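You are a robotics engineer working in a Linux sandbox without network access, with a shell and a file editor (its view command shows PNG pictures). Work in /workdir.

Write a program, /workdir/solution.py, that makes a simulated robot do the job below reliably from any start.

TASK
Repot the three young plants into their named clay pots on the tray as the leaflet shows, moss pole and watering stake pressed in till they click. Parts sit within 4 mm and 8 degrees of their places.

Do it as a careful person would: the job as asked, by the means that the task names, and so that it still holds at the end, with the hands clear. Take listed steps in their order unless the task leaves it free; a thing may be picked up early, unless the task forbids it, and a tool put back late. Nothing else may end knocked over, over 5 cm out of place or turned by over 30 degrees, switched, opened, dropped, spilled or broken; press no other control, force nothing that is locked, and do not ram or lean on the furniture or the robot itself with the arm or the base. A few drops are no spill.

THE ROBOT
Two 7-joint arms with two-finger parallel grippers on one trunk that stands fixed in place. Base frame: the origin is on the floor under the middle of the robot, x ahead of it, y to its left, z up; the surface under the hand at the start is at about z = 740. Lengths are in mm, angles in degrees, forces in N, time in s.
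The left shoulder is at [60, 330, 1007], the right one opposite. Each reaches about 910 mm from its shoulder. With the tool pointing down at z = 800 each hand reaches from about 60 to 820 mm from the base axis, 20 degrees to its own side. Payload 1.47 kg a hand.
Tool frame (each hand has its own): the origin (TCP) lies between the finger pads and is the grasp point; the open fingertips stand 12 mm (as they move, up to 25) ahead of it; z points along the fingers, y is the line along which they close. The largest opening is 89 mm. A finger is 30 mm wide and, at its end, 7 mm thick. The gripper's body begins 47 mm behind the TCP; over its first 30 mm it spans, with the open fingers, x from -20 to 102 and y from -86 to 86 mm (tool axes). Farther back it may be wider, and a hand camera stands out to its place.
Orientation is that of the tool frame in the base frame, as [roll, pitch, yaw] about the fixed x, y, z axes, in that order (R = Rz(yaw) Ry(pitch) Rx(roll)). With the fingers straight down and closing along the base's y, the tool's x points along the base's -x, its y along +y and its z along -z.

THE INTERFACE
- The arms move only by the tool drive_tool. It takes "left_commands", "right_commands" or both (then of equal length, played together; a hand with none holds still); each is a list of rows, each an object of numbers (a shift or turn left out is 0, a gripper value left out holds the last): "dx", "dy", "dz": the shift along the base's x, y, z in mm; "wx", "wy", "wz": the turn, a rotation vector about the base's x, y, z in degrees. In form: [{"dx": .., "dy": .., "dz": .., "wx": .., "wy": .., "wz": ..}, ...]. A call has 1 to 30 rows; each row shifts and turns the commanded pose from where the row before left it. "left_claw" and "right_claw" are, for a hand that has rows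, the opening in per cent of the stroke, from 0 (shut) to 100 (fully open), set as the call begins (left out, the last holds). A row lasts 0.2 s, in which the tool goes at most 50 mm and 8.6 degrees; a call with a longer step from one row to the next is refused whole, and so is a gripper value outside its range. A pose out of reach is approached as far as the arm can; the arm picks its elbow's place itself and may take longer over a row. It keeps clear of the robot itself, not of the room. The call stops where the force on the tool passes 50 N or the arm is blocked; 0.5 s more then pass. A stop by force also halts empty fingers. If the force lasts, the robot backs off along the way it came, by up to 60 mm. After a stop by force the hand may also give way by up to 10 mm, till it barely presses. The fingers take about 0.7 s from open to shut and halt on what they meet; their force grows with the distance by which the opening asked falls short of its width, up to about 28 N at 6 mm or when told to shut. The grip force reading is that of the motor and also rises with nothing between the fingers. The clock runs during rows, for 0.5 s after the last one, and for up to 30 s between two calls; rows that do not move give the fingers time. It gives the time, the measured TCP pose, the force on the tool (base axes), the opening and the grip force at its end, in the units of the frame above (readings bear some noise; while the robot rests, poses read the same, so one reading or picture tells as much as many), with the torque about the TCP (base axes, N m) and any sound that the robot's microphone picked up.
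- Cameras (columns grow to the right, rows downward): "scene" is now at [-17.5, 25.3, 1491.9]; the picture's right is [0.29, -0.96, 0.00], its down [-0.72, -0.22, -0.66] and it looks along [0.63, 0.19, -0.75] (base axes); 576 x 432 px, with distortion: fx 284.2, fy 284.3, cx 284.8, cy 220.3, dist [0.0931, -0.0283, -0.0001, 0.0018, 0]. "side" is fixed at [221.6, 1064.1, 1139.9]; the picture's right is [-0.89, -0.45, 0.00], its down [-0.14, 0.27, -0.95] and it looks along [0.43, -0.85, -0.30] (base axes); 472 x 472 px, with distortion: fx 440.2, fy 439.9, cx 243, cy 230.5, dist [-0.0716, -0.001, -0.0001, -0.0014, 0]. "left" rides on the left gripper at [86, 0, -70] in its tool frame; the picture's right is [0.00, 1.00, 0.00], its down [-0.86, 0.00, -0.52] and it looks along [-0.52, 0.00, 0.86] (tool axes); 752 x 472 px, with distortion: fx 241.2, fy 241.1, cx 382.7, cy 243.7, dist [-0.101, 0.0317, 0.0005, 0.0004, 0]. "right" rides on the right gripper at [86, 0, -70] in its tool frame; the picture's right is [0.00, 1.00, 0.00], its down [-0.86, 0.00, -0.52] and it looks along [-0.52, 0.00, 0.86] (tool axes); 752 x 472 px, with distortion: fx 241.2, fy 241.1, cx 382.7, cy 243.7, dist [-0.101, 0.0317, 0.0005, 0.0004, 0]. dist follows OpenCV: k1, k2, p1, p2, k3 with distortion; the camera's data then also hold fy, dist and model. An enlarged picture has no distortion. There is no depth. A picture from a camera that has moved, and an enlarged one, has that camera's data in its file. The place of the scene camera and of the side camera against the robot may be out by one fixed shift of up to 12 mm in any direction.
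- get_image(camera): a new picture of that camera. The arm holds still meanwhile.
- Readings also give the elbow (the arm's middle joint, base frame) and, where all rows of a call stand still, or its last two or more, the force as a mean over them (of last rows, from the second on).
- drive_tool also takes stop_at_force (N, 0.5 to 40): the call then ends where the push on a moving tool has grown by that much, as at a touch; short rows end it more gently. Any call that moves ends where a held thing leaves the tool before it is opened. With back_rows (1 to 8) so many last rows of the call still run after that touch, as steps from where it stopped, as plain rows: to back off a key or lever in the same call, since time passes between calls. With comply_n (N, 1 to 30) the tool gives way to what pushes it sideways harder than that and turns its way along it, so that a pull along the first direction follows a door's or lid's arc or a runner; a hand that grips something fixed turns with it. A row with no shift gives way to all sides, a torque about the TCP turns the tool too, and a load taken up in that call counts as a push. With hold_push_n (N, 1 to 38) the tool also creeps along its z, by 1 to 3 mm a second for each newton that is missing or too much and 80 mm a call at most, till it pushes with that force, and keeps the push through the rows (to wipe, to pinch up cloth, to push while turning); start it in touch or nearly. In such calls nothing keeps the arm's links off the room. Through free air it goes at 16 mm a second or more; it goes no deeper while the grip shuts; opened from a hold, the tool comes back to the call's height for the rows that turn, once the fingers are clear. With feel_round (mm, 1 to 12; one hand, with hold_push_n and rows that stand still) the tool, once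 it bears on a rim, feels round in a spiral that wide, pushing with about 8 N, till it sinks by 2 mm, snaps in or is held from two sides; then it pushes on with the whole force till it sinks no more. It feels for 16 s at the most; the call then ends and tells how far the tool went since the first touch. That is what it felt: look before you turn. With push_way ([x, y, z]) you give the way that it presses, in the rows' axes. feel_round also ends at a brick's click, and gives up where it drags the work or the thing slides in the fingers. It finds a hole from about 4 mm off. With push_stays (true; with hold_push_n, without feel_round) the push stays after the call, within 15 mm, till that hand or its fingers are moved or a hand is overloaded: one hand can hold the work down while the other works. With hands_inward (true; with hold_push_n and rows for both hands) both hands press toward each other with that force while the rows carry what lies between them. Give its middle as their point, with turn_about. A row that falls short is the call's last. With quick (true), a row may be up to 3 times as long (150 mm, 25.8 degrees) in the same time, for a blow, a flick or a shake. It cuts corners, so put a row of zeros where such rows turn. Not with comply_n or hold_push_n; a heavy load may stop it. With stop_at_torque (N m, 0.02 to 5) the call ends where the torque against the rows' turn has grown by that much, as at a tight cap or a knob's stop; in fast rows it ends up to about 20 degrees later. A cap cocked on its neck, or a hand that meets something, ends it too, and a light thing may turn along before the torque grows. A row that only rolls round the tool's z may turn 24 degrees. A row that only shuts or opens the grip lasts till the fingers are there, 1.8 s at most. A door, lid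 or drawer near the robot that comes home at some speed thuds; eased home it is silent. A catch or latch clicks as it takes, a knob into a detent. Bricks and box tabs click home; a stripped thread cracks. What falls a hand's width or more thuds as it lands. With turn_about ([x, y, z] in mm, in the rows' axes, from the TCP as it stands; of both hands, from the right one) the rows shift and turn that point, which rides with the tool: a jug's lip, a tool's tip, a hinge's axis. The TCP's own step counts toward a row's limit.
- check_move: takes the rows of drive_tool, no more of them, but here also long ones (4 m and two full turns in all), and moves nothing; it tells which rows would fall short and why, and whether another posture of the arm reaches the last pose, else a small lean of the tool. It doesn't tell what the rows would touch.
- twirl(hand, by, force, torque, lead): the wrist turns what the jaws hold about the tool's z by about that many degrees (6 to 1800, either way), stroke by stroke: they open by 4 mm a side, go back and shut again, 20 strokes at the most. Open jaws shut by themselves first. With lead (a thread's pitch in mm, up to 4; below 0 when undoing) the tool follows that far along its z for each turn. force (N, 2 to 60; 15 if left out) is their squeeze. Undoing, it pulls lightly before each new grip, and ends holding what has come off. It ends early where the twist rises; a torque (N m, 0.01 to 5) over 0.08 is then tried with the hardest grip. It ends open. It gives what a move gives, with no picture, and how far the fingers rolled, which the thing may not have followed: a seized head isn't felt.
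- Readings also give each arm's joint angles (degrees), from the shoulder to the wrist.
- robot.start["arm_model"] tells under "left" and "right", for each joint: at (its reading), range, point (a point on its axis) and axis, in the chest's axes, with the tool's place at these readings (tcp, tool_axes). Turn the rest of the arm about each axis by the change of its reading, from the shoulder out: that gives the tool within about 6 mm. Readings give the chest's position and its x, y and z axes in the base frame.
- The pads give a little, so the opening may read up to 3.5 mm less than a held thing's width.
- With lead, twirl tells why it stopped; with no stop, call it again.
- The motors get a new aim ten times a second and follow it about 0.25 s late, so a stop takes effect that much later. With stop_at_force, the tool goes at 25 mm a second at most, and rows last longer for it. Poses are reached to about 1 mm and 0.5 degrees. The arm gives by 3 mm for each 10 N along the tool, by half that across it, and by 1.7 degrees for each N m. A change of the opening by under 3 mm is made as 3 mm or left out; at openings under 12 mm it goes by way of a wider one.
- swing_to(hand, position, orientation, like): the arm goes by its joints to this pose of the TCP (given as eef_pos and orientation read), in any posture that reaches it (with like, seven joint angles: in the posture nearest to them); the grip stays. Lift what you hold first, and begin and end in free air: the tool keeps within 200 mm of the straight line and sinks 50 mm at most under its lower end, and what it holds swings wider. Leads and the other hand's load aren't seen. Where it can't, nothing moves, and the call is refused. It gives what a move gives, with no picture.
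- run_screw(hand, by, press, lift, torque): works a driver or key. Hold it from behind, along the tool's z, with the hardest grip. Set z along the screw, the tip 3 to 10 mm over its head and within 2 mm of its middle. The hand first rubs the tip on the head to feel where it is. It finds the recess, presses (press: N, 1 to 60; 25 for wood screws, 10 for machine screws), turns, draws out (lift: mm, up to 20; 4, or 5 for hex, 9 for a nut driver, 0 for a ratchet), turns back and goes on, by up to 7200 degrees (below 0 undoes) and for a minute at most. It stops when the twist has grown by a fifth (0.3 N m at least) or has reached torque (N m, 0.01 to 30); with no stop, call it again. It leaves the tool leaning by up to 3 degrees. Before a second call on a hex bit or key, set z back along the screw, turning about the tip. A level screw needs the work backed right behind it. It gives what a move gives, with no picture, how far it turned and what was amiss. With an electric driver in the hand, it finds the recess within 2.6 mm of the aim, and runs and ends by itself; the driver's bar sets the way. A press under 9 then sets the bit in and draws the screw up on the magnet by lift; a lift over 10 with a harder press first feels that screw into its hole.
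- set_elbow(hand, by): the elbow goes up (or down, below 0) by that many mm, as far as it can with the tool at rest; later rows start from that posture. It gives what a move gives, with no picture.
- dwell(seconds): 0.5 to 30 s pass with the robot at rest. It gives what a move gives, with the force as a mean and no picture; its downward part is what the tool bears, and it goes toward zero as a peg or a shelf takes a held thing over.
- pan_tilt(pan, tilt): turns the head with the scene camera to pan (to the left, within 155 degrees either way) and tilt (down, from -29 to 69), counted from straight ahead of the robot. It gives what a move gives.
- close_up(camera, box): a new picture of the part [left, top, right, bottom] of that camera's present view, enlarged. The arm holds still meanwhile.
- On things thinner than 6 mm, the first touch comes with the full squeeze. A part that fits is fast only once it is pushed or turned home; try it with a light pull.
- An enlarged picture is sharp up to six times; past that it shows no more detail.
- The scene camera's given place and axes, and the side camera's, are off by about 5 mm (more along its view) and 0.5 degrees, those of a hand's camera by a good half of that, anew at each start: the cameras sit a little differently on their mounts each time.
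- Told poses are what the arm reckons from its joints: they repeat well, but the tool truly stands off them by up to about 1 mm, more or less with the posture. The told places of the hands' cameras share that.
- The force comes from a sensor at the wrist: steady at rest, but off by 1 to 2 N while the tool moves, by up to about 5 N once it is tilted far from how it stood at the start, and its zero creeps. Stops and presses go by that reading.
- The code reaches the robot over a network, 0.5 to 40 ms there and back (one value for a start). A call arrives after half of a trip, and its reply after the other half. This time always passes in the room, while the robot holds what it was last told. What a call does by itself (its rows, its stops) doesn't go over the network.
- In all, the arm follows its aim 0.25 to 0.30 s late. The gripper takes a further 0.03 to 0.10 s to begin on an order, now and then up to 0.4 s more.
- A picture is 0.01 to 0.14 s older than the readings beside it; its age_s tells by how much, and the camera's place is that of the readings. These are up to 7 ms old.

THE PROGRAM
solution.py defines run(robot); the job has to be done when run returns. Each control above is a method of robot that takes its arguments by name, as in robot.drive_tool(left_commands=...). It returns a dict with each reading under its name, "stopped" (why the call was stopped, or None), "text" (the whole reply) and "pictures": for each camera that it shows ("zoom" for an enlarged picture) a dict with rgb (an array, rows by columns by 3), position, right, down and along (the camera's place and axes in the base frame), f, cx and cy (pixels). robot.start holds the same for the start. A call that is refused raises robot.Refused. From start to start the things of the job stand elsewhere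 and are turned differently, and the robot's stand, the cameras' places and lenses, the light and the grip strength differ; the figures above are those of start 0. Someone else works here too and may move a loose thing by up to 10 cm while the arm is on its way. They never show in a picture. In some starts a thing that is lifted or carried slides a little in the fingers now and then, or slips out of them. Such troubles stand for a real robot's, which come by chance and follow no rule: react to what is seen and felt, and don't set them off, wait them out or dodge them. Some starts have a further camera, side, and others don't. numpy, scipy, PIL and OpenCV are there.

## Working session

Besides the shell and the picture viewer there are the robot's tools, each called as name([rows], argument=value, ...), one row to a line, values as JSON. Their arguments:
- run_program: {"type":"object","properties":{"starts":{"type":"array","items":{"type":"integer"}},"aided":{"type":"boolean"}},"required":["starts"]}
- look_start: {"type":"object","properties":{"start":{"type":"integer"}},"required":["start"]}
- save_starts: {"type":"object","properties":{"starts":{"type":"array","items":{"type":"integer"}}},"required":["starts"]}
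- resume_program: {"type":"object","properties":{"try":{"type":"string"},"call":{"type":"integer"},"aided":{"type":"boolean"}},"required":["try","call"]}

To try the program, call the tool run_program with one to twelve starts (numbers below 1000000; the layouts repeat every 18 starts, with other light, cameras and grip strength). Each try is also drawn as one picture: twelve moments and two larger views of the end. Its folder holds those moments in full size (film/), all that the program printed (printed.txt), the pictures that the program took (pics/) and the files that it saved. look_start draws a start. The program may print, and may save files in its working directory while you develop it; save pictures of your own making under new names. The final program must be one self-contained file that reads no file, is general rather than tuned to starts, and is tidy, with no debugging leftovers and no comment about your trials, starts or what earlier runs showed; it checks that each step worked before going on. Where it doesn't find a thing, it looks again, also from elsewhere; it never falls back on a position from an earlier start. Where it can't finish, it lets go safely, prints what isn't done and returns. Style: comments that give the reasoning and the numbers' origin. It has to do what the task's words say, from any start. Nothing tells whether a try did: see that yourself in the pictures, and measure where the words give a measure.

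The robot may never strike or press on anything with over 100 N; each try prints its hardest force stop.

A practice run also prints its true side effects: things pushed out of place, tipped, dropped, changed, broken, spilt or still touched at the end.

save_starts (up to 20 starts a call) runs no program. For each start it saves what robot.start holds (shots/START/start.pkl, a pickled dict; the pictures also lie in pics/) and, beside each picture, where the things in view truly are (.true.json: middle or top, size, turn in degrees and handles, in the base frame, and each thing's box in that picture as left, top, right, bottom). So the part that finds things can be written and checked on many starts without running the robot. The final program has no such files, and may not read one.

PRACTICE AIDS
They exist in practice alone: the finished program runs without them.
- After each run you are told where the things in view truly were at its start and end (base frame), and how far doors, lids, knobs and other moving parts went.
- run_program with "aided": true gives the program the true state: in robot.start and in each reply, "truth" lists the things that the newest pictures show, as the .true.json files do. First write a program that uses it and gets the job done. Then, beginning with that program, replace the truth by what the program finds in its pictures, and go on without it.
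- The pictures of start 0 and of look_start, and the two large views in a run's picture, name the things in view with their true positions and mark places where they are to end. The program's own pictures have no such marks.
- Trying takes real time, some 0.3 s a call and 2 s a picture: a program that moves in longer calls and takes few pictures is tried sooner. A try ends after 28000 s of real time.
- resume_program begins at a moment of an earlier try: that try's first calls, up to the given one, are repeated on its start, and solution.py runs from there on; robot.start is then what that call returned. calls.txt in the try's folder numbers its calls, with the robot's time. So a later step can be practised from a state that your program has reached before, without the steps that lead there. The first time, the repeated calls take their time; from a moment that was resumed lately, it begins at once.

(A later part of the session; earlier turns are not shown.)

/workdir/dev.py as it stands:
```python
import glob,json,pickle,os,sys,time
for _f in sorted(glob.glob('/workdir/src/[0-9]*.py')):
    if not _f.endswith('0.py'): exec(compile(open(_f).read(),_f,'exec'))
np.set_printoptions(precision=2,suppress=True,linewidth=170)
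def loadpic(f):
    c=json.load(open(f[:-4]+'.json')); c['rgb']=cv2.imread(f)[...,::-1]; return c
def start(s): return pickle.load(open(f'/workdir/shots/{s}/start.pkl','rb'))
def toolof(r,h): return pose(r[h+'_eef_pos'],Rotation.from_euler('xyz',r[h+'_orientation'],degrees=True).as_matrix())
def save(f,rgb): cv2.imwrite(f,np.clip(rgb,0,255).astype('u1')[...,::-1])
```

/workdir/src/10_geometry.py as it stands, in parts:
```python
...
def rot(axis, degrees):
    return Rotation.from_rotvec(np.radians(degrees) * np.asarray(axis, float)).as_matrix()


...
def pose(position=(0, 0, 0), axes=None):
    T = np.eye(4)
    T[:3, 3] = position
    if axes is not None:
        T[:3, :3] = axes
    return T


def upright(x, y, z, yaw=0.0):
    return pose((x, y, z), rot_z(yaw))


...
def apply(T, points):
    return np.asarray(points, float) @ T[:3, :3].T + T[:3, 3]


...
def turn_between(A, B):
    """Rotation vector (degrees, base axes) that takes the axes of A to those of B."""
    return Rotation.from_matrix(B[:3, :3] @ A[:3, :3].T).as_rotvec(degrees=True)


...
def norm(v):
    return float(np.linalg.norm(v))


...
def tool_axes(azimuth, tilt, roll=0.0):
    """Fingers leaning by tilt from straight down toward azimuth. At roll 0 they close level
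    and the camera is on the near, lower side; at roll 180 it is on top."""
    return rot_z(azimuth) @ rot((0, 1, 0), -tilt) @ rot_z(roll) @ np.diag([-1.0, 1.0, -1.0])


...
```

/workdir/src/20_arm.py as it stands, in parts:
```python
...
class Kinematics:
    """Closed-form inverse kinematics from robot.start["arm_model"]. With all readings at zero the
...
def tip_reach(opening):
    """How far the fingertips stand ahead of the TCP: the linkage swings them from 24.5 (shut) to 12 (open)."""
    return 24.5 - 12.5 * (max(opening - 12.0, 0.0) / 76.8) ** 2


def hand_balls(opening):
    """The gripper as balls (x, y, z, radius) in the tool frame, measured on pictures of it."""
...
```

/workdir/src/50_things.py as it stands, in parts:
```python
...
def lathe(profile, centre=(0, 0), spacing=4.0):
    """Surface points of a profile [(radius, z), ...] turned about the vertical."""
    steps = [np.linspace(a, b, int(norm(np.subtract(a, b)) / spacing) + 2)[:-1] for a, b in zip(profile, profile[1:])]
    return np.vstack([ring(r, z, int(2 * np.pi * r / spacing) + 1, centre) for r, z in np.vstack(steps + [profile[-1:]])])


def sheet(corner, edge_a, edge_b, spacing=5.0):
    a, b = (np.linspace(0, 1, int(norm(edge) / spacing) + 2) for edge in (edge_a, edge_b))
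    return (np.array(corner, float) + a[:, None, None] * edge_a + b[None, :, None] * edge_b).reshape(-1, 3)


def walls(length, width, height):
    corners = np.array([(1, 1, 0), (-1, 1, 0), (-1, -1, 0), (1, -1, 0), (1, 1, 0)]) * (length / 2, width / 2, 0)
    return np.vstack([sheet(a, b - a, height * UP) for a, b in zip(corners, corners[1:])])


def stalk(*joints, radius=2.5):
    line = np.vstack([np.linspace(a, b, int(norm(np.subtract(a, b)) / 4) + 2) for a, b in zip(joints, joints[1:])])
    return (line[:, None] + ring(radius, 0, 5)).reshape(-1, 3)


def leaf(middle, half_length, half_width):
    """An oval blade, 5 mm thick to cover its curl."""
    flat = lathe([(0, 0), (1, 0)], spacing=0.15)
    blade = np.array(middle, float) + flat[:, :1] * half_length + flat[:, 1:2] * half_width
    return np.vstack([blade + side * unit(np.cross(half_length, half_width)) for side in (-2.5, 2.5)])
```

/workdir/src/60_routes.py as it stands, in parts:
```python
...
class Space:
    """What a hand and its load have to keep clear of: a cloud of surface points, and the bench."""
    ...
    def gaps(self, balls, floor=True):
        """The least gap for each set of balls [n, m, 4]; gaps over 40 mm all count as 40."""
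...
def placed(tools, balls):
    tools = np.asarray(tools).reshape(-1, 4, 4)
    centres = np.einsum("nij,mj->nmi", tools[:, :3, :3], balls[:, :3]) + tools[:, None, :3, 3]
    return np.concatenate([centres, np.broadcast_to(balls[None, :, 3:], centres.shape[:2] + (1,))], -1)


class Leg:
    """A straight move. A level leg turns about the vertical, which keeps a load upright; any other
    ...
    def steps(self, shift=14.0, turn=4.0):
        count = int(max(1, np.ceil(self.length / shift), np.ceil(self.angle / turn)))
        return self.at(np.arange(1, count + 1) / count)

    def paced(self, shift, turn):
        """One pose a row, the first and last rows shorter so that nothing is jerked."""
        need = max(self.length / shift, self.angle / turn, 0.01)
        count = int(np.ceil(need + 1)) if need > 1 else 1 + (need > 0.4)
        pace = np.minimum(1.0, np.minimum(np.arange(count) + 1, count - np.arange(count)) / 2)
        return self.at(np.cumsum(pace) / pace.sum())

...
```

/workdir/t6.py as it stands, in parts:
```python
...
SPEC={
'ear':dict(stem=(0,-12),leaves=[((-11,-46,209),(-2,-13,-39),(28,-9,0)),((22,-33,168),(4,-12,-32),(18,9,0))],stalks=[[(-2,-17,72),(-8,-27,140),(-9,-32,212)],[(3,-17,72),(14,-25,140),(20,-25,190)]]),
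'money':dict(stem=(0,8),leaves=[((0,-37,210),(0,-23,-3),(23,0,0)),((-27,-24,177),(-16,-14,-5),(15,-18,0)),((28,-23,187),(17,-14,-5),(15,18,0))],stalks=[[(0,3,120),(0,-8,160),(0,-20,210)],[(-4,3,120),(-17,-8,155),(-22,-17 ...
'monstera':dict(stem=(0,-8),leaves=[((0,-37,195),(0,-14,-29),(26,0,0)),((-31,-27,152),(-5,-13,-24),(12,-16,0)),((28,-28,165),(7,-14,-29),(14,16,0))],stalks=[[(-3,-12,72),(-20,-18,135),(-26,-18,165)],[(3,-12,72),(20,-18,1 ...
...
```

View /workdir/a.png

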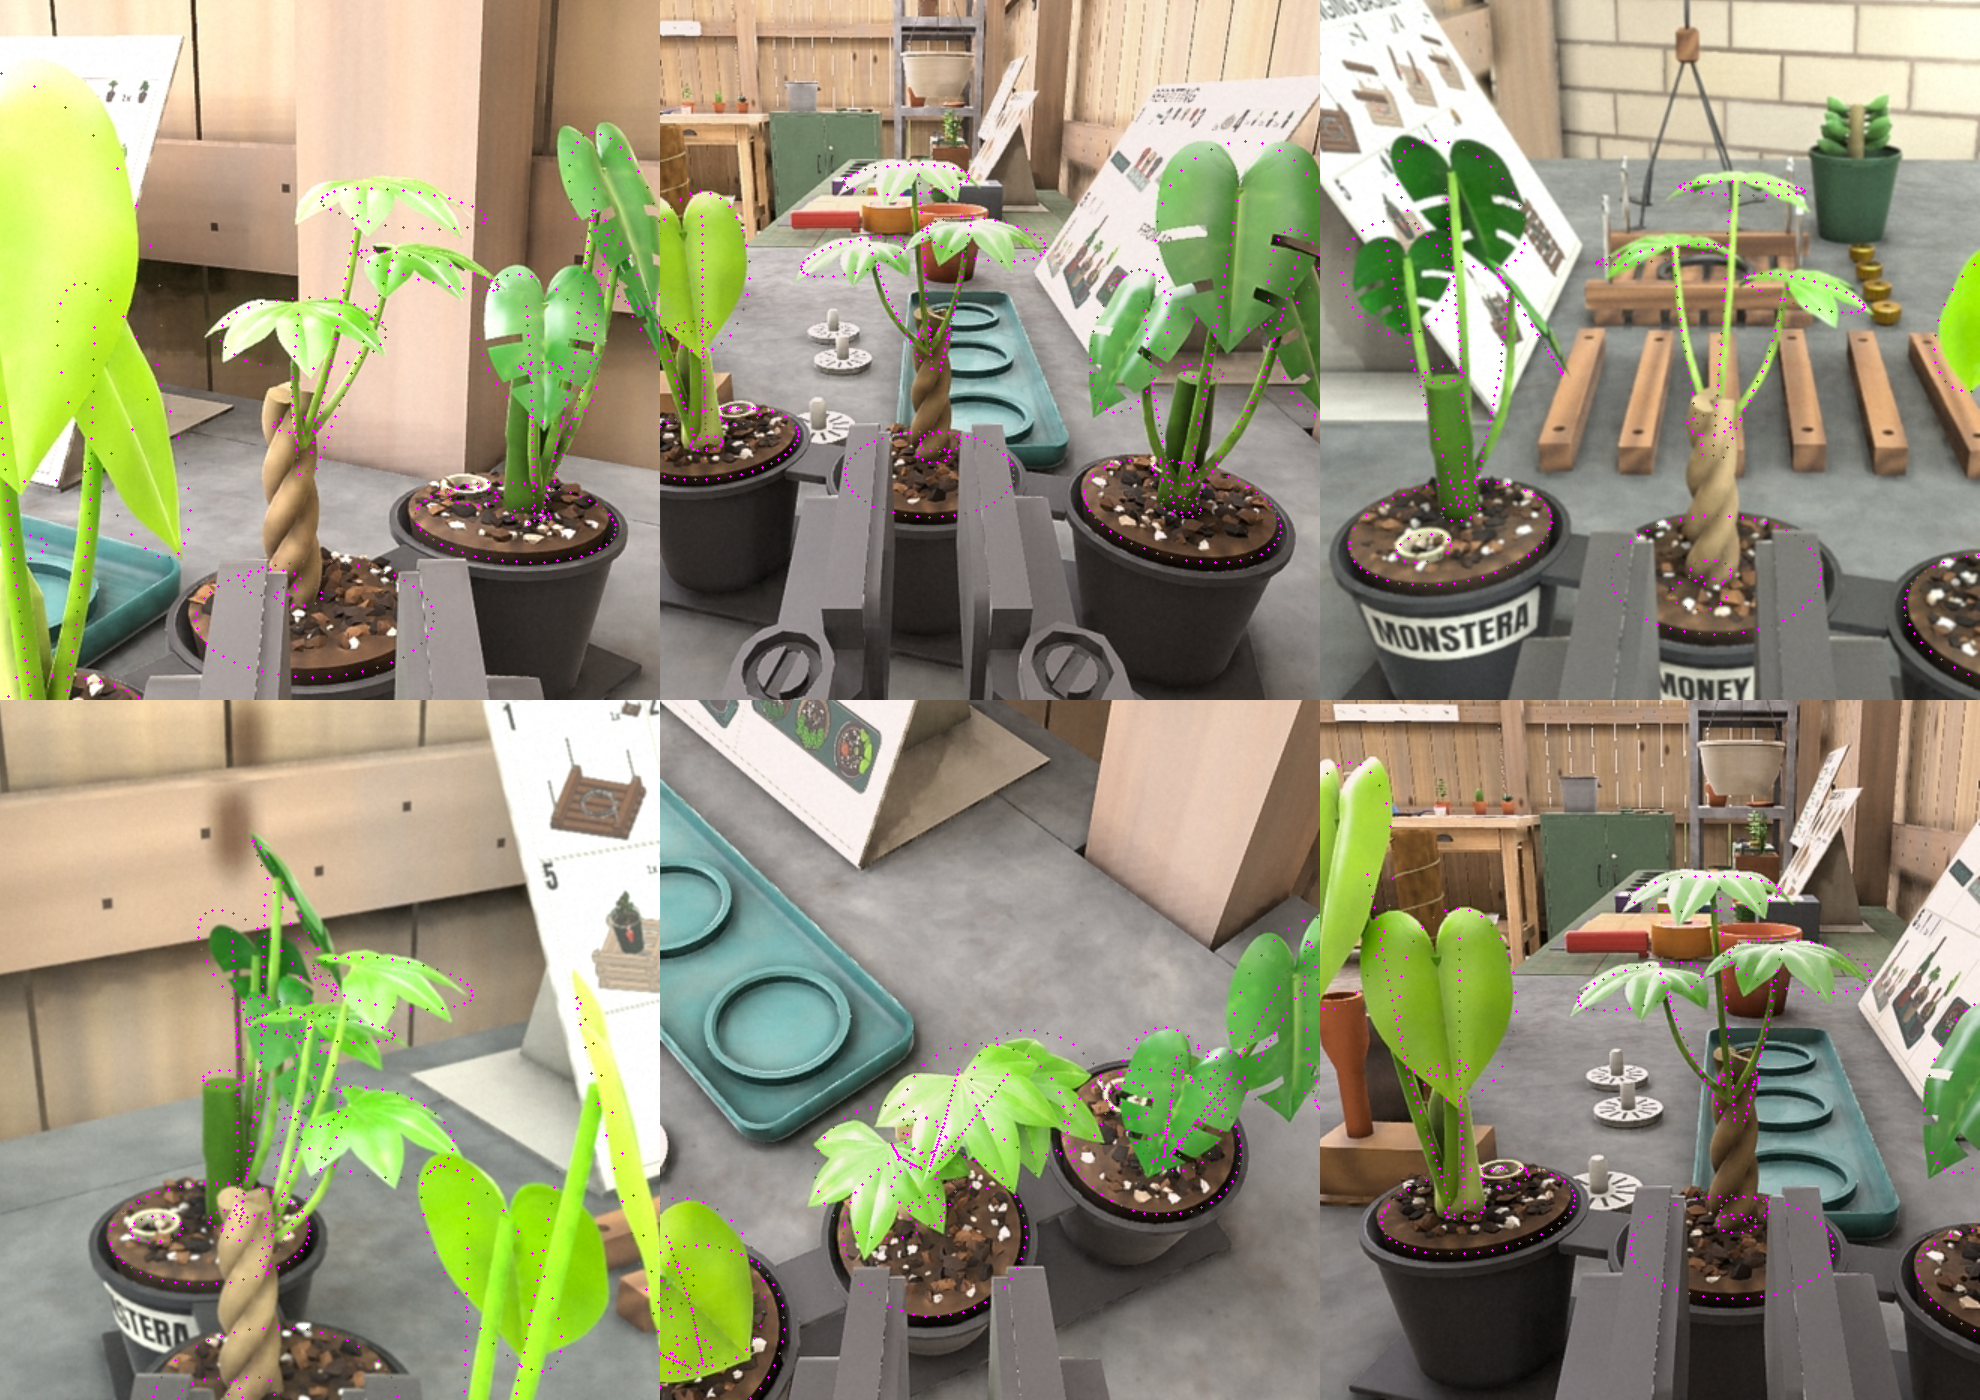

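```bash
cd /workdir && cat > t7.py <<'EOF'
from dev import *
from t6 import SPEC
pot=lathe([(0,8),(31,8),(48.7,100),(53,101),(54.5,98),(54,82),(49,81),(35.7,0)])-(0,0,14)
for n,s in SPEC.items():
    L=np.vstack([leaf(*map(np.array,l)) for l in s['leaves']]); K=np.vstack([stalk(*j) for j in s['stalks']]); soil=lathe([(30,0),(41,68),(0,72)])
    A=Space([L,pot,soil],-1000); B=Space([K],-1000)
    print(n)
    for az in range(-150,211,15):
        row=[]
        for roll in (0,180):
            C=[(tilt,z,off) for tilt in (0,15,30,45,60,68,75,82,90) for z in (92,98,104,110,116,122,128) for off in (0,10)]
            T=np.array([pose((*s['stem'],z),tool_axes(az,t,roll))@pose((0,0,-off)) for t,z,off in C])
            g=np.minimum(A.gaps(placed(T,hand_balls(18))),A.gaps(placed(T,hand_balls(44))))
            k=B.gaps(placed(T,hand_balls(18)))
            i=g.argmax(); j=np.minimum(g,k+3).argmax()
            row.append('%-14s %5.1f %5.1f | %-14s %5.1f %5.1f'%(C[i],g[i],k[i],C[j],g[j],k[j]))
        print('%4d'%az,'  ||  '.join(row))
EOF
python3 t7.py
```

```text
ear
-150 (75, 110, 10)   11.8  -2.9 | (68, 92, 10)     2.9  -2.0  ||  (75, 110, 10)   11.8  -2.9 | (68, 92, 10)     2.9  -2.0
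-135 (68, 110, 10)   12.6  -2.1 | (45, 92, 10)     1.9  -1.8  ||  (68, 110, 10)   12.6  -2.1 | (45, 92, 10)     1.9  -1.8
-120 (60, 110, 10)   14.2  -2.5 | (45, 92, 10)     2.0  -1.5  ||  (60, 110, 10)   14.2  -2.5 | (45, 92, 10)     2.0  -1.5
-105 (45, 110, 10)   17.4  -2.2 | (45, 92, 10)     2.3  -1.3  ||  (60, 110, 10)   16.1  -2.2 | (45, 92, 10)     2.3  -1.3
 -90 (45, 110, 10)   19.8  -1.6 | (60, 92, 10)     3.2  -0.1  ||  (60, 110, 10)   18.4  -3.1 | (60, 92, 10)     3.2  -0.1
 -75 (45, 116, 10)   20.7  -2.2 | (60, 92, 10)     3.1   0.5  ||  (82, 122, 10)   19.7  -2.7 | (60, 92, 10)     3.1   0.5
 -60 (45, 122, 10)   23.4  -2.4 | (68, 92, 10)     3.7  -0.8  ||  (75, 122, 10)   22.5  -3.0 | (68, 92, 10)     3.7  -0.8
 -45 (45, 122, 10)   21.8  -2.2 | (45, 104, 10)   11.1  -1.7  ||  (82, 122, 10)   19.7  -2.7 | (45, 104, 10)    1.6  -1.7
 -30 (60, 122, 10)   17.3  -2.3 | (75, 98, 0)      1.3  -1.8  ||  (68, 122, 10)   16.9  -2.5 | (75, 98, 0)      2.2  -1.8
 -15 (68, 116, 10)   15.9  -2.3 | (75, 104, 10)    8.1  -1.8  ||  (75, 116, 10)   15.6  -3.2 | (75, 104, 10)    8.1  -1.8
   0 (60, 116, 10)   14.3  -2.6 | (60, 92, 10)     1.5  -1.7  ||  (75, 116, 10)   12.5  -3.0 | (68, 92, 10)     1.5  -1.9
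  15 (68, 116, 10)   12.7  -2.8 | (68, 92, 10)     1.3  -1.9  ||  (82, 110, 10)   12.5  -2.3 | (75, 110, 10)    7.0  -2.2
  30 (75, 110, 10)   13.1  -2.8 | (75, 98, 10)     3.3  -1.9  ||  (82, 110, 10)   12.3  -2.4 | (75, 98, 10)     1.2  -1.9
  45 (75, 110, 10)   12.8  -2.3 | (60, 92, 10)     2.0  -1.8  ||  (82, 110, 10)   12.2  -2.7 | (90, 104, 10)    2.2  -2.2
  60 (82, 110, 10)   11.2  -3.2 | (82, 116, 0)     3.1  -1.8  ||  (82, 110, 10)   11.2  -3.2 | (82, 116, 0)     3.1  -1.8
  75 (75, 104, 10)    9.3  -2.9 | (68, 98, 10)     6.2  -1.6  ||  (75, 104, 10)    9.3  -2.9 | (75, 98, 10)     4.0  -2.0
  90 (90, 110, 10)    8.4  -2.1 | (90, 104, 10)    2.7  -1.1  ||  (90, 110, 10)    8.4  -2.1 | (90, 104, 10)    2.7  -1.1
 105 (90, 110, 10)    8.2  -2.1 | (90, 104, 10)    2.4  -0.8  ||  (90, 110, 10)    8.2  -2.1 | (90, 104, 10)    2.4  -0.8
 120 (90, 110, 10)    8.1  -3.0 | (75, 98, 10)     3.5  -1.4  ||  (90, 110, 10)    8.1  -3.0 | (75, 98, 10)     1.4  -1.4
 135 (90, 116, 10)    9.1  -2.9 | (75, 98, 10)     3.2  -1.9  ||  (90, 116, 10)    9.1  -2.9 | (75, 98, 10)     3.2  -1.9
 150 (90, 110, 10)    8.0  -2.5 | (82, 104, 10)    6.4  -2.0  ||  (90, 110, 10)    8.0  -2.5 | (82, 104, 10)    6.4  -2.0
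 165 (90, 110, 10)    8.1  -3.1 | (68, 98, 0)      1.6  -1.7  ||  (90, 110, 10)    8.1  -3.1 | (82, 104, 10)    6.7  -2.1
 180 (75, 104, 10)    8.2  -3.1 | (75, 98, 10)     4.5  -1.9  ||  (75, 104, 10)    8.2  -3.1 | (75, 98, 10)     4.5  -1.9
 195 (82, 110, 10)   10.7  -2.1 | (68, 92, 10)     1.9  -1.9  ||  (82, 110, 10)   10.7  -2.1 | (68, 92, 10)     1.9  -1.9
 210 (75, 110, 10)   11.8  -2.9 | (68, 92, 10)     2.9  -2.0  ||  (75, 110, 10)   11.8  -2.9 | (68, 92, 10)     2.9  -2.0
money
-150 (82, 128, 10)   30.0  -2.5 | (68, 98, 10)     7.6   5.7  ||  (82, 128, 10)   30.0  -2.5 | (68, 98, 10)     7.6   5.7
-135 (82, 128, 10)   30.6  -1.8 | (60, 98, 10)     7.8   4.8  ||  (82, 128, 10)   30.6  -1.8 | (60, 98, 10)     7.8   4.8
-120 (75, 128, 10)   31.0  -1.9 | (60, 98, 10)     8.0   5.9  ||  (75, 128, 10)   31.0  -1.9 | (60, 98, 10)     8.0   5.9
-105 (75, 128, 10)   32.0  -2.2 | (60, 98, 10)     8.2   7.1  ||  (75, 128, 10)   32.0  -2.2 | (60, 98, 10)     8.2   7.1
 -90 (75, 128, 10)   33.3  -2.4 | (68, 98, 10)     8.4   8.7  ||  (75, 128, 10)   33.3  -2.4 | (68, 98, 10)     8.4   8.7
 -75 (75, 128, 10)   32.0  -1.7 | (60, 98, 10)     8.2   7.1  ||  (75, 128, 10)   32.0  -1.7 | (60, 98, 10)     8.2   7.1
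 -60 (75, 128, 10)   30.8  -2.2 | (60, 98, 10)     8.0   5.9  ||  (75, 128, 10)   30.8  -2.2 | (60, 98, 10)     8.0   5.9
 -45 (82, 128, 10)   29.6  -2.2 | (60, 98, 10)     7.8   5.1  ||  (82, 128, 10)   29.6  -2.2 | (60, 98, 10)     7.8   5.1
 -30 (82, 128, 10)   25.8  -2.9 | (68, 98, 10)     7.6   5.8  ||  (82, 128, 10)   25.8  -2.9 | (68, 98, 10)     7.6   5.8
 -15 (82, 122, 10)   24.3  -2.3 | (68, 98, 10)     7.9   5.2  ||  (82, 122, 10)   24.3  -2.3 | (68, 98, 10)     7.9   5.2
   0 (82, 122, 10)   20.3  -1.9 | (68, 98, 10)     8.4   5.6  ||  (90, 128, 10)   20.6  -1.6 | (68, 98, 10)     8.4   5.6
  15 (90, 128, 10)   18.7  -2.6 | (68, 98, 10)     8.7   5.9  ||  (90, 128, 10)   19.4  -2.6 | (68, 98, 10)     8.7   5.9
  30 (90, 128, 10)   18.1  -2.4 | (68, 98, 10)     7.0   6.2  ||  (90, 128, 10)   17.5  -2.4 | (68, 98, 10)     6.3   6.2
  45 (90, 128, 10)   17.4  -1.6 | (75, 98, 10)     5.7   6.6  ||  (90, 128, 10)   17.1  -1.6 | (82, 104, 10)    6.0   2.6
  60 (90, 128, 10)   17.0  -2.2 | (75, 98, 10)     6.3   6.7  ||  (90, 128, 10)   16.3  -2.2 | (82, 110, 10)    5.0   0.2
  75 (75, 110, 10)   17.0   0.5 | (68, 98, 10)     7.5   5.6  ||  (90, 122, 10)   10.1  -2.2 | (90, 116, 10)    6.3  -0.2
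  90 (82, 122, 10)   17.7  -1.8 | (68, 98, 10)     9.6   5.8  ||  (90, 122, 10)    8.7  -1.7 | (90, 116, 10)    6.2   0.5
 105 (82, 122, 10)   20.5  -3.0 | (68, 98, 10)     8.5   5.2  ||  (90, 122, 10)   10.1  -1.8 | (90, 116, 10)    6.3  -1.5
 120 (82, 122, 10)   20.7  -2.0 | (75, 98, 10)     6.3   6.6  ||  (90, 128, 10)   16.3  -2.7 | (82, 104, 10)    3.1   2.4
 135 (82, 122, 10)   20.5  -2.6 | (75, 98, 10)     5.7   6.8  ||  (90, 128, 10)   18.4  -2.3 | (82, 104, 10)    6.0   2.5
 150 (82, 122, 10)   21.8  -2.4 | (82, 104, 10)    6.6   2.5  ||  (82, 122, 10)   22.5  -2.4 | (68, 98, 10)     6.3   6.2
 165 (82, 122, 10)   22.5  -1.6 | (68, 98, 10)     8.7   6.0  ||  (82, 122, 10)   23.3  -1.6 | (68, 98, 10)     7.6   6.0
 180 (82, 122, 10)   23.4  -1.2 | (68, 98, 10)     8.4   5.3  ||  (82, 122, 10)   24.0  -1.2 | (68, 98, 10)     8.4   5.3
 195 (82, 128, 10)   27.8  -3.1 | (68, 98, 10)     8.0   5.5  ||  (82, 128, 10)   26.9  -3.1 | (68, 98, 10)     8.0   5.5
 210 (82, 128, 10)   30.0  -2.5 | (68, 98, 10)     7.6   5.7  ||  (82, 128, 10)   30.0  -2.5 | (68, 98, 10)     7.6   5.7
monstera
-150 (75, 104, 10)   11.3  -3.1 | (82, 98, 10)     1.1  -2.1  ||  (82, 110, 10)   11.9  -2.8 | (82, 104, 0)     1.3  -2.1
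-135 (82, 116, 10)   15.6  -2.8 | (90, 122, 0)     9.7  -2.0  ||  (82, 116, 10)   15.8  -2.8 | (90, 122, 0)     9.7  -2.0
-120 (75, 116, 10)   17.7  -2.9 | (60, 104, 10)   14.3  -2.0  ||  (75, 116, 10)   17.7  -2.9 | (60, 104, 10)   14.3  -2.0
-105 (60, 110, 10)   18.3  -2.9 | (45, 92, 10)     2.0  -1.8  ||  (60, 110, 10)   18.3  -2.9 | (90, 122, 10)   11.9  -1.9
 -90 (60, 110, 10)   17.5  -2.6 | (45, 122, 10)   11.9  -1.7  ||  (60, 110, 10)   17.5  -2.6 | (45, 122, 10)   11.9  -1.7
 -75 (60, 110, 10)   17.0  -2.7 | (45, 92, 10)     2.0  -1.7  ||  (60, 110, 10)   17.0  -2.7 | (45, 110, 10)    5.2  -2.0
 -60 (75, 110, 10)   15.4  -2.5 | (45, 98, 0)      1.2  -1.9  ||  (75, 110, 10)   15.4  -2.5 | (45, 104, 10)    1.3  -2.0
 -45 (75, 104, 10)   11.5  -2.0 | (68, 104, 10)    8.3  -1.9  ||  (75, 104, 10)   11.5  -2.0 | (68, 104, 10)    8.3  -1.9
 -30 (68, 98, 10)     6.6  -2.5 | (82, 110, 10)    4.8  -2.2  ||  (82, 104, 10)    7.0  -2.3 | (82, 110, 10)    4.8  -2.2
 -15 (75, 98, 10)     5.4  -2.1 | (60, 92, 10)     1.4  -2.0  ||  (75, 98, 10)     5.4  -2.1 | (75, 98, 10)     5.4  -2.1
   0 (75, 98, 10)     4.1  -2.0 | (75, 98, 10)     4.1  -2.0  ||  (75, 98, 10)     4.1  -2.0 | (75, 98, 10)     4.1  -2.0
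  15 (75, 98, 10)     2.7  -2.4 | (82, 98, 10)     1.5  -2.0  ||  (75, 98, 10)     2.7  -2.4 | (82, 98, 10)     1.5  -2.0
  30 (90, 110, 10)    3.9  -2.8 | (75, 98, 10)     2.0  -2.3  ||  (90, 110, 10)    3.9  -2.8 | (75, 98, 10)     1.6  -2.3
  45 (90, 110, 10)    6.4  -2.3 | (90, 104, 10)    2.0  -2.2  ||  (90, 110, 10)    6.4  -2.3 | (90, 104, 10)    2.0  -2.2
  60 (82, 104, 10)    2.8  -2.8 | (75, 98, 10)     2.1  -1.8  ||  (82, 104, 10)    2.8  -2.8 | (75, 98, 10)     1.8  -1.8
  75 (75, 98, 10)     4.0  -2.3 | (82, 104, 0)     1.5  -2.1  ||  (75, 98, 10)     4.0  -2.3 | (82, 104, 0)     1.0  -2.1
  90 (75, 98, 10)     5.1  -3.1 | (82, 98, 0)      0.6  -2.2  ||  (75, 98, 10)     5.1  -3.1 | (82, 98, 0)      0.6  -2.2
 105 (82, 104, 10)    6.9  -2.8 | (90, 110, 10)    6.4  -2.2  ||  (82, 104, 10)    6.9  -2.8 | (90, 110, 10)    6.4  -2.2
 120 (90, 110, 10)    8.0  -2.6 | (82, 104, 10)    7.0  -1.8  ||  (90, 110, 10)    8.0  -2.6 | (82, 104, 10)    7.0  -1.8
 135 (90, 110, 10)    8.0  -2.7 | (90, 122, 10)    4.4  -2.0  ||  (90, 110, 10)    8.0  -2.7 | (90, 122, 10)    4.4  -2.0
 150 (90, 110, 10)    8.0  -2.3 | (75, 98, 10)     4.3  -2.0  ||  (90, 110, 10)    8.0  -2.3 | (75, 98, 10)     3.6  -2.0
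 165 (90, 110, 10)    8.0  -2.8 | (68, 92, 10)     2.6  -2.1  ||  (90, 110, 10)    8.0  -2.8 | (68, 92, 10)     2.6  -2.1
 180 (82, 104, 10)    7.1  -2.4 | (82, 110, 0)     4.9  -2.1  ||  (82, 104, 10)    7.1  -2.4 | (82, 110, 0)     4.3  -2.1
 195 (75, 104, 10)    8.8  -2.4 | (68, 98, 10)     8.7  -2.0  ||  (75, 104, 10)    8.8  -2.4 | (82, 104, 0)     1.7  -1.9
 210 (75, 104, 10)   11.3  -3.1 | (82, 98, 10)     1.1  -2.1  ||  (82, 110, 10)   11.9  -2.8 | (82, 104, 0)     1.3  -2.1
```

```bash
cd /workdir && cat >> src/50_things.py <<'EOF'


def as_balls(points, radius=2.0, grain=11.0):
    _, first = np.unique(np.round(points / grain), axis=0, return_index=True)
    return np.c_[points[first], np.full(len(first), radius)]


class Thing:
    """A part on the bench. T is its pose as last seen. A part that is carried also has: width, the gap of the
    fingers on it; gape, their gap on the way in; lift, the rise that frees it; turns, the yaws that look alike."""

    turns = (0.0,)
    holder = None

    def __init__(self, name, cloud):
        self.name, self.cloud, self.balls = name, cloud, as_balls(cloud)
        self.T = None

    @property
    def at(self):
        return self.T[:3, 3]

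    def points(self):
        return apply(self.T, self.cloud)


class Tray(Thing):
    """Its x runs to the right along the rings, as in the leaflet."""

    PITCH, FLOOR = 135.0, 4.0

    def __init__(self):
        rings = [lathe([(38, 4), (40, 12), (45, 12)], (k * self.PITCH, 0)) for k in (-1, 0, 1)]
        super().__init__("tray", np.vstack([walls(410, 125, 20), *rings]))

    def ring(self, k):
        return self.T @ pose((k * self.PITCH, 0, self.FLOOR))


class Pack(Thing):
    """Its x runs from the elephant ear's cup to the monstera's."""

    PITCH, FLOOR = 115.0, 8.0

    def __init__(self):
        cups = [lathe([(35, 4), (44, 68), (47.5, 71), (47, 75), (44, 75)], (k * self.PITCH, 0)) for k in (-1, 0, 1)]
        super().__init__("nursery pack", np.vstack([walls(321, 80, 4), *cups]))

    def cup(self, k):
        return self.T @ pose((k * self.PITCH, 0, self.FLOOR))


class Block(Thing):
    """Its x runs from the stake's hole to the pole's."""

    def __init__(self):
        top = sheet((-52, -20, 38), np.array([104, 0, 0]), np.array([0, 40, 0]))
        super().__init__("cane block", np.vstack([walls(116, 60, 5), walls(104, 40, 38), top]))

    def hole(self, k):
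        return self.T @ pose((30 * k, 0, 6))


class Pot(Thing):
    """Too wide for the jaws, so it is pinched by its rim. Its two labels face its y and -y."""

    FLOOR, HEIGHT = 8.0, 101.0
    width, gape, lift, turns = 10.0, 28.0, 35.0, (0.0, 180.0)

    def __init__(self, name):
        super().__init__(name, lathe([(0, 8), (31, 8), (48.7, 100), (53, 101), (54.5, 98), (54, 82), (49, 81), (35.7, 0)]))

    def grips(self):
        """The pads lie along the wall, which leans by 10 degrees; about their normal the hand may tilt freely."""
        for azimuth in range(0, 360, 15):
            for tilt in (0, 15, -15, 30, -30, 45, -45):
                for roll in (0, 180):
                    axes = rot((1, 0, 0), -10) @ tool_axes(0, tilt, roll)
                    yield upright(0, 0, 0, azimuth) @ pose((0, 50.3, 95), axes), (tilt / 40) ** 2


class Disc(Thing):
    THICK = 6.0
    width, gape, lift, turns = 12.0, 30.0, 30.0, np.arange(0.0, 360, 30)

    def __init__(self):
        super().__init__("drain disc", lathe([(28, 0), (28, 6), (6, 6), (6, 28), (4, 31), (0, 31)], spacing=3.0))

    def grips(self):
        """The fingertips take only the top 10 mm of the peg, so that they reach as deep into the pot as can be."""
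        for azimuth in range(0, 360, 30):
            for tilt in (0, 8, 16, 24, 40, 55, 65):
                for roll in (0, 180):
                    axes = tool_axes(azimuth, tilt, roll)
                    yield pose((0, 0, 21), axes) @ pose((0, 0, tilt / 6 - tip_reach(self.width))), (tilt / 30) ** 2


class Plant(Thing):
    """A root ball with a stout stub to hold it by; the leaves lean toward its -y."""

    SOIL, SOCKET = 68.0, (0.0, 22.0)
    width, gape, lift = 17.0, 44.0, 100.0

    def __init__(self, name, stub, leaves, stalks):
        self.stub = stub
        self.leaves = np.vstack([leaf(*map(np.array, blade)) for blade in leaves])
        self.stalks = np.vstack([stalk(*joints) for joints in stalks])
        self.ball = lathe([(0, 0), (30, 0), (41, 68), (0, 72)])
        super().__init__(name, np.vstack([self.ball, lathe([(8.5, 70), (8.5, 135), (0, 135)], stub), self.leaves, self.stalks]))

    def grips(self):
        shapes = [(45, 110), (60, 104), (60, 114), (68, 104), (75, 100), (75, 110), (82, 104), (82, 112), (90, 110)]
        tools = np.array([pose((*self.stub, z), tool_axes(azimuth, tilt, roll)) @ pose((0, 0, -10))
                          for azimuth in range(0, 360, 15) for tilt, z in shapes for roll in (0, 180)])
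        gaps = Space([self.leaves, self.ball], -1000).gaps(placed(tools, hand_balls(self.width)))
        return [(tool, 0.0) for tool, gap in zip(tools, gaps) if gap > 2.5]


class Cane(Thing):
    """The moss pole or the watering stake: a peg of 32 mm under a body that is held near its top."""

    PEG = 32.0
    lift, turns = 45.0, np.arange(0.0, 360, 15)

    def __init__(self, name, body):
        super().__init__(name, lathe([(0, 0), (5, 4), (5, self.PEG), *body, (0, body[-1][1])], spacing=3.0))
        self.radius, self.length = body[-1]
        self.width = 2 * self.radius
        self.gape = self.width + 24

    def grips(self):
        for azimuth in range(0, 360, 15):
            for tilt in (0, 20, 40, 60, 75):
                for roll in (0, 180):
                    yield pose((0, 0, self.length - 14), tool_axes(azimuth, tilt, roll)) @ pose((0, 0, -5)), (tilt / 60) ** 2


def make_plants():
    """Leaves as (middle, half length, half width) and stalks as their bends, traced from pictures all round."""
    return [Plant("monstera", (0, -8),
                  [((0, -37, 195), (0, -14, -29), (26, 0, 0)), ((-31, -27, 152), (-5, -13, -24), (12, -16, 0)),
                   ((28, -28, 165), (7, -14, -29), (14, 16, 0))],
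                  [[(-3, -14, 76), (-20, -20, 130), (-26, -20, 165)], [(3, -14, 76), (20, -20, 130), (24, -20, 185)],
                   [(0, -15, 76), (0, -24, 140), (0, -26, 205)]]),
            Plant("money tree", (0, 8),
                  [((0, -37, 210), (0, -23, -3), (23, 0, 0)), ((-27, -24, 177), (-16, -14, -5), (15, -18, 0)),
                   ((28, -23, 187), (17, -14, -5), (15, 18, 0))],
                  [[(0, 3, 120), (0, -8, 160), (0, -20, 210)], [(-4, 3, 120), (-17, -8, 155), (-22, -17, 180)],
                   [(4, 3, 120), (14, -7, 160), (20, -15, 190)]]),
            Plant("elephant ear", (0, -12),
                  [((-11, -46, 209), (-2, -13, -39), (28, -9, 0)), ((22, -33, 168), (4, -12, -32), (18, 9, 0))],
                  [[(-2, -17, 72), (-8, -27, 140), (-9, -32, 212)], [(3, -17, 72), (14, -25, 140), (20, -25, 190)]])]
EOF
cat > src/65_hands.py <<'EOF'


# ---------------------------------------------------------------- moving a hand

class Trouble(Exception):
    """A step did not go as it should."""


class Hand:
    STROKE = 88.8

    def __init__(self, rig, name, side):
        self.rig, self.name, self.side = rig, name, side
        self.kinematics = Kinematics(rig.state["arm_model"][name], np.array(rig.state["chest position"]))
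        self.gape = self.STROKE
        self.load, self.hold = None, None
        # Beside the bench, where the arm hides nothing from the head and is out of the other's way.
        self.rest = pose((220, 660 * side, 1120), tool_axes(50 * side, 20, 90 * side))

    def reading(self, key):
        return np.array(self.rig.state[f"{self.name}_{key}"], float)

    @property
    def tool(self):
        return pose(self.reading("eef_pos"), Rotation.from_euler("xyz", self.reading("orientation"), degrees=True).as_matrix())

    @property
    def angles(self):
        return self.reading("joint angles")

    @property
    def opening(self):
        return float(self.reading("opening"))

    def balls(self):
        if self.load is None:
            return hand_balls(self.gape)
        return np.vstack([hand_balls(self.load.width), placed(self.hold, self.load.balls)[0]])

    def call(self, rows, **options):
        self.rig.state = self.rig.robot.drive_tool(**{self.name + "_commands": rows}, **options)
        if self.load is not None:
            self.load.T = self.tool @ self.hold
        return self.rig.state["stopped"]

    def drive(self, tools, **options):
        """Through the poses, one a row, and one row at rest. Gives why it was stopped, or None."""
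        tools = [self.tool, *tools]
        rows = [dict(zip(("dx", "dy", "dz", "wx", "wy", "wz"), np.r_[b[:3, 3] - a[:3, 3], turn_between(a, b)].tolist()))
                for a, b in zip(tools, tools[1:])] + [{}]
        for part in np.array_split(np.array(rows), (len(rows) + 29) // 30):
            stopped = self.call(list(part), **options)
            if stopped:
                return stopped
        return None

    def follow(self, legs, pace=(44.0, 7.8), **options):
        stopped = self.drive([tool for leg in legs for tool in leg.paced(*pace)], **options)
        if stopped:
            raise Trouble(f"the {self.name} arm was stopped: {stopped}")
        if norm(self.tool[:3, 3] - legs[-1].end[:3, 3]) > 8 or norm(turn_between(self.tool, legs[-1].end)) > 4:
            raise Trouble(f"the {self.name} arm fell short")

    def glide(self, goal, pace=(22.0, 5.0), **options):
        self.follow([Leg(self.tool, goal)], pace, **options)

    def settle(self, goal):
        """A move ends up to 1.5 mm off; a second, short one takes that out."""
        for _ in range(2):
            if norm(self.tool[:3, 3] - goal[:3, 3]) > 0.5 or norm(turn_between(self.tool, goal)) > 0.25:
                self.glide(goal)

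    def feel(self, goal, force, step=5.0):
        """Straight toward goal till the push grows by force. True if something was touched."""
        return bool(self.drive(Leg(self.tool, goal).steps(step, 2.0), stop_at_force=force))

    def claw(self, gape):
        return {self.name + "_claw": float(np.clip(100 * gape / self.STROKE, 0, 100))}

    def set_claw(self, gape):
        self.gape = gape
        self.call([{}], **self.claw(gape))
EOF
```

```text
(no output)
```

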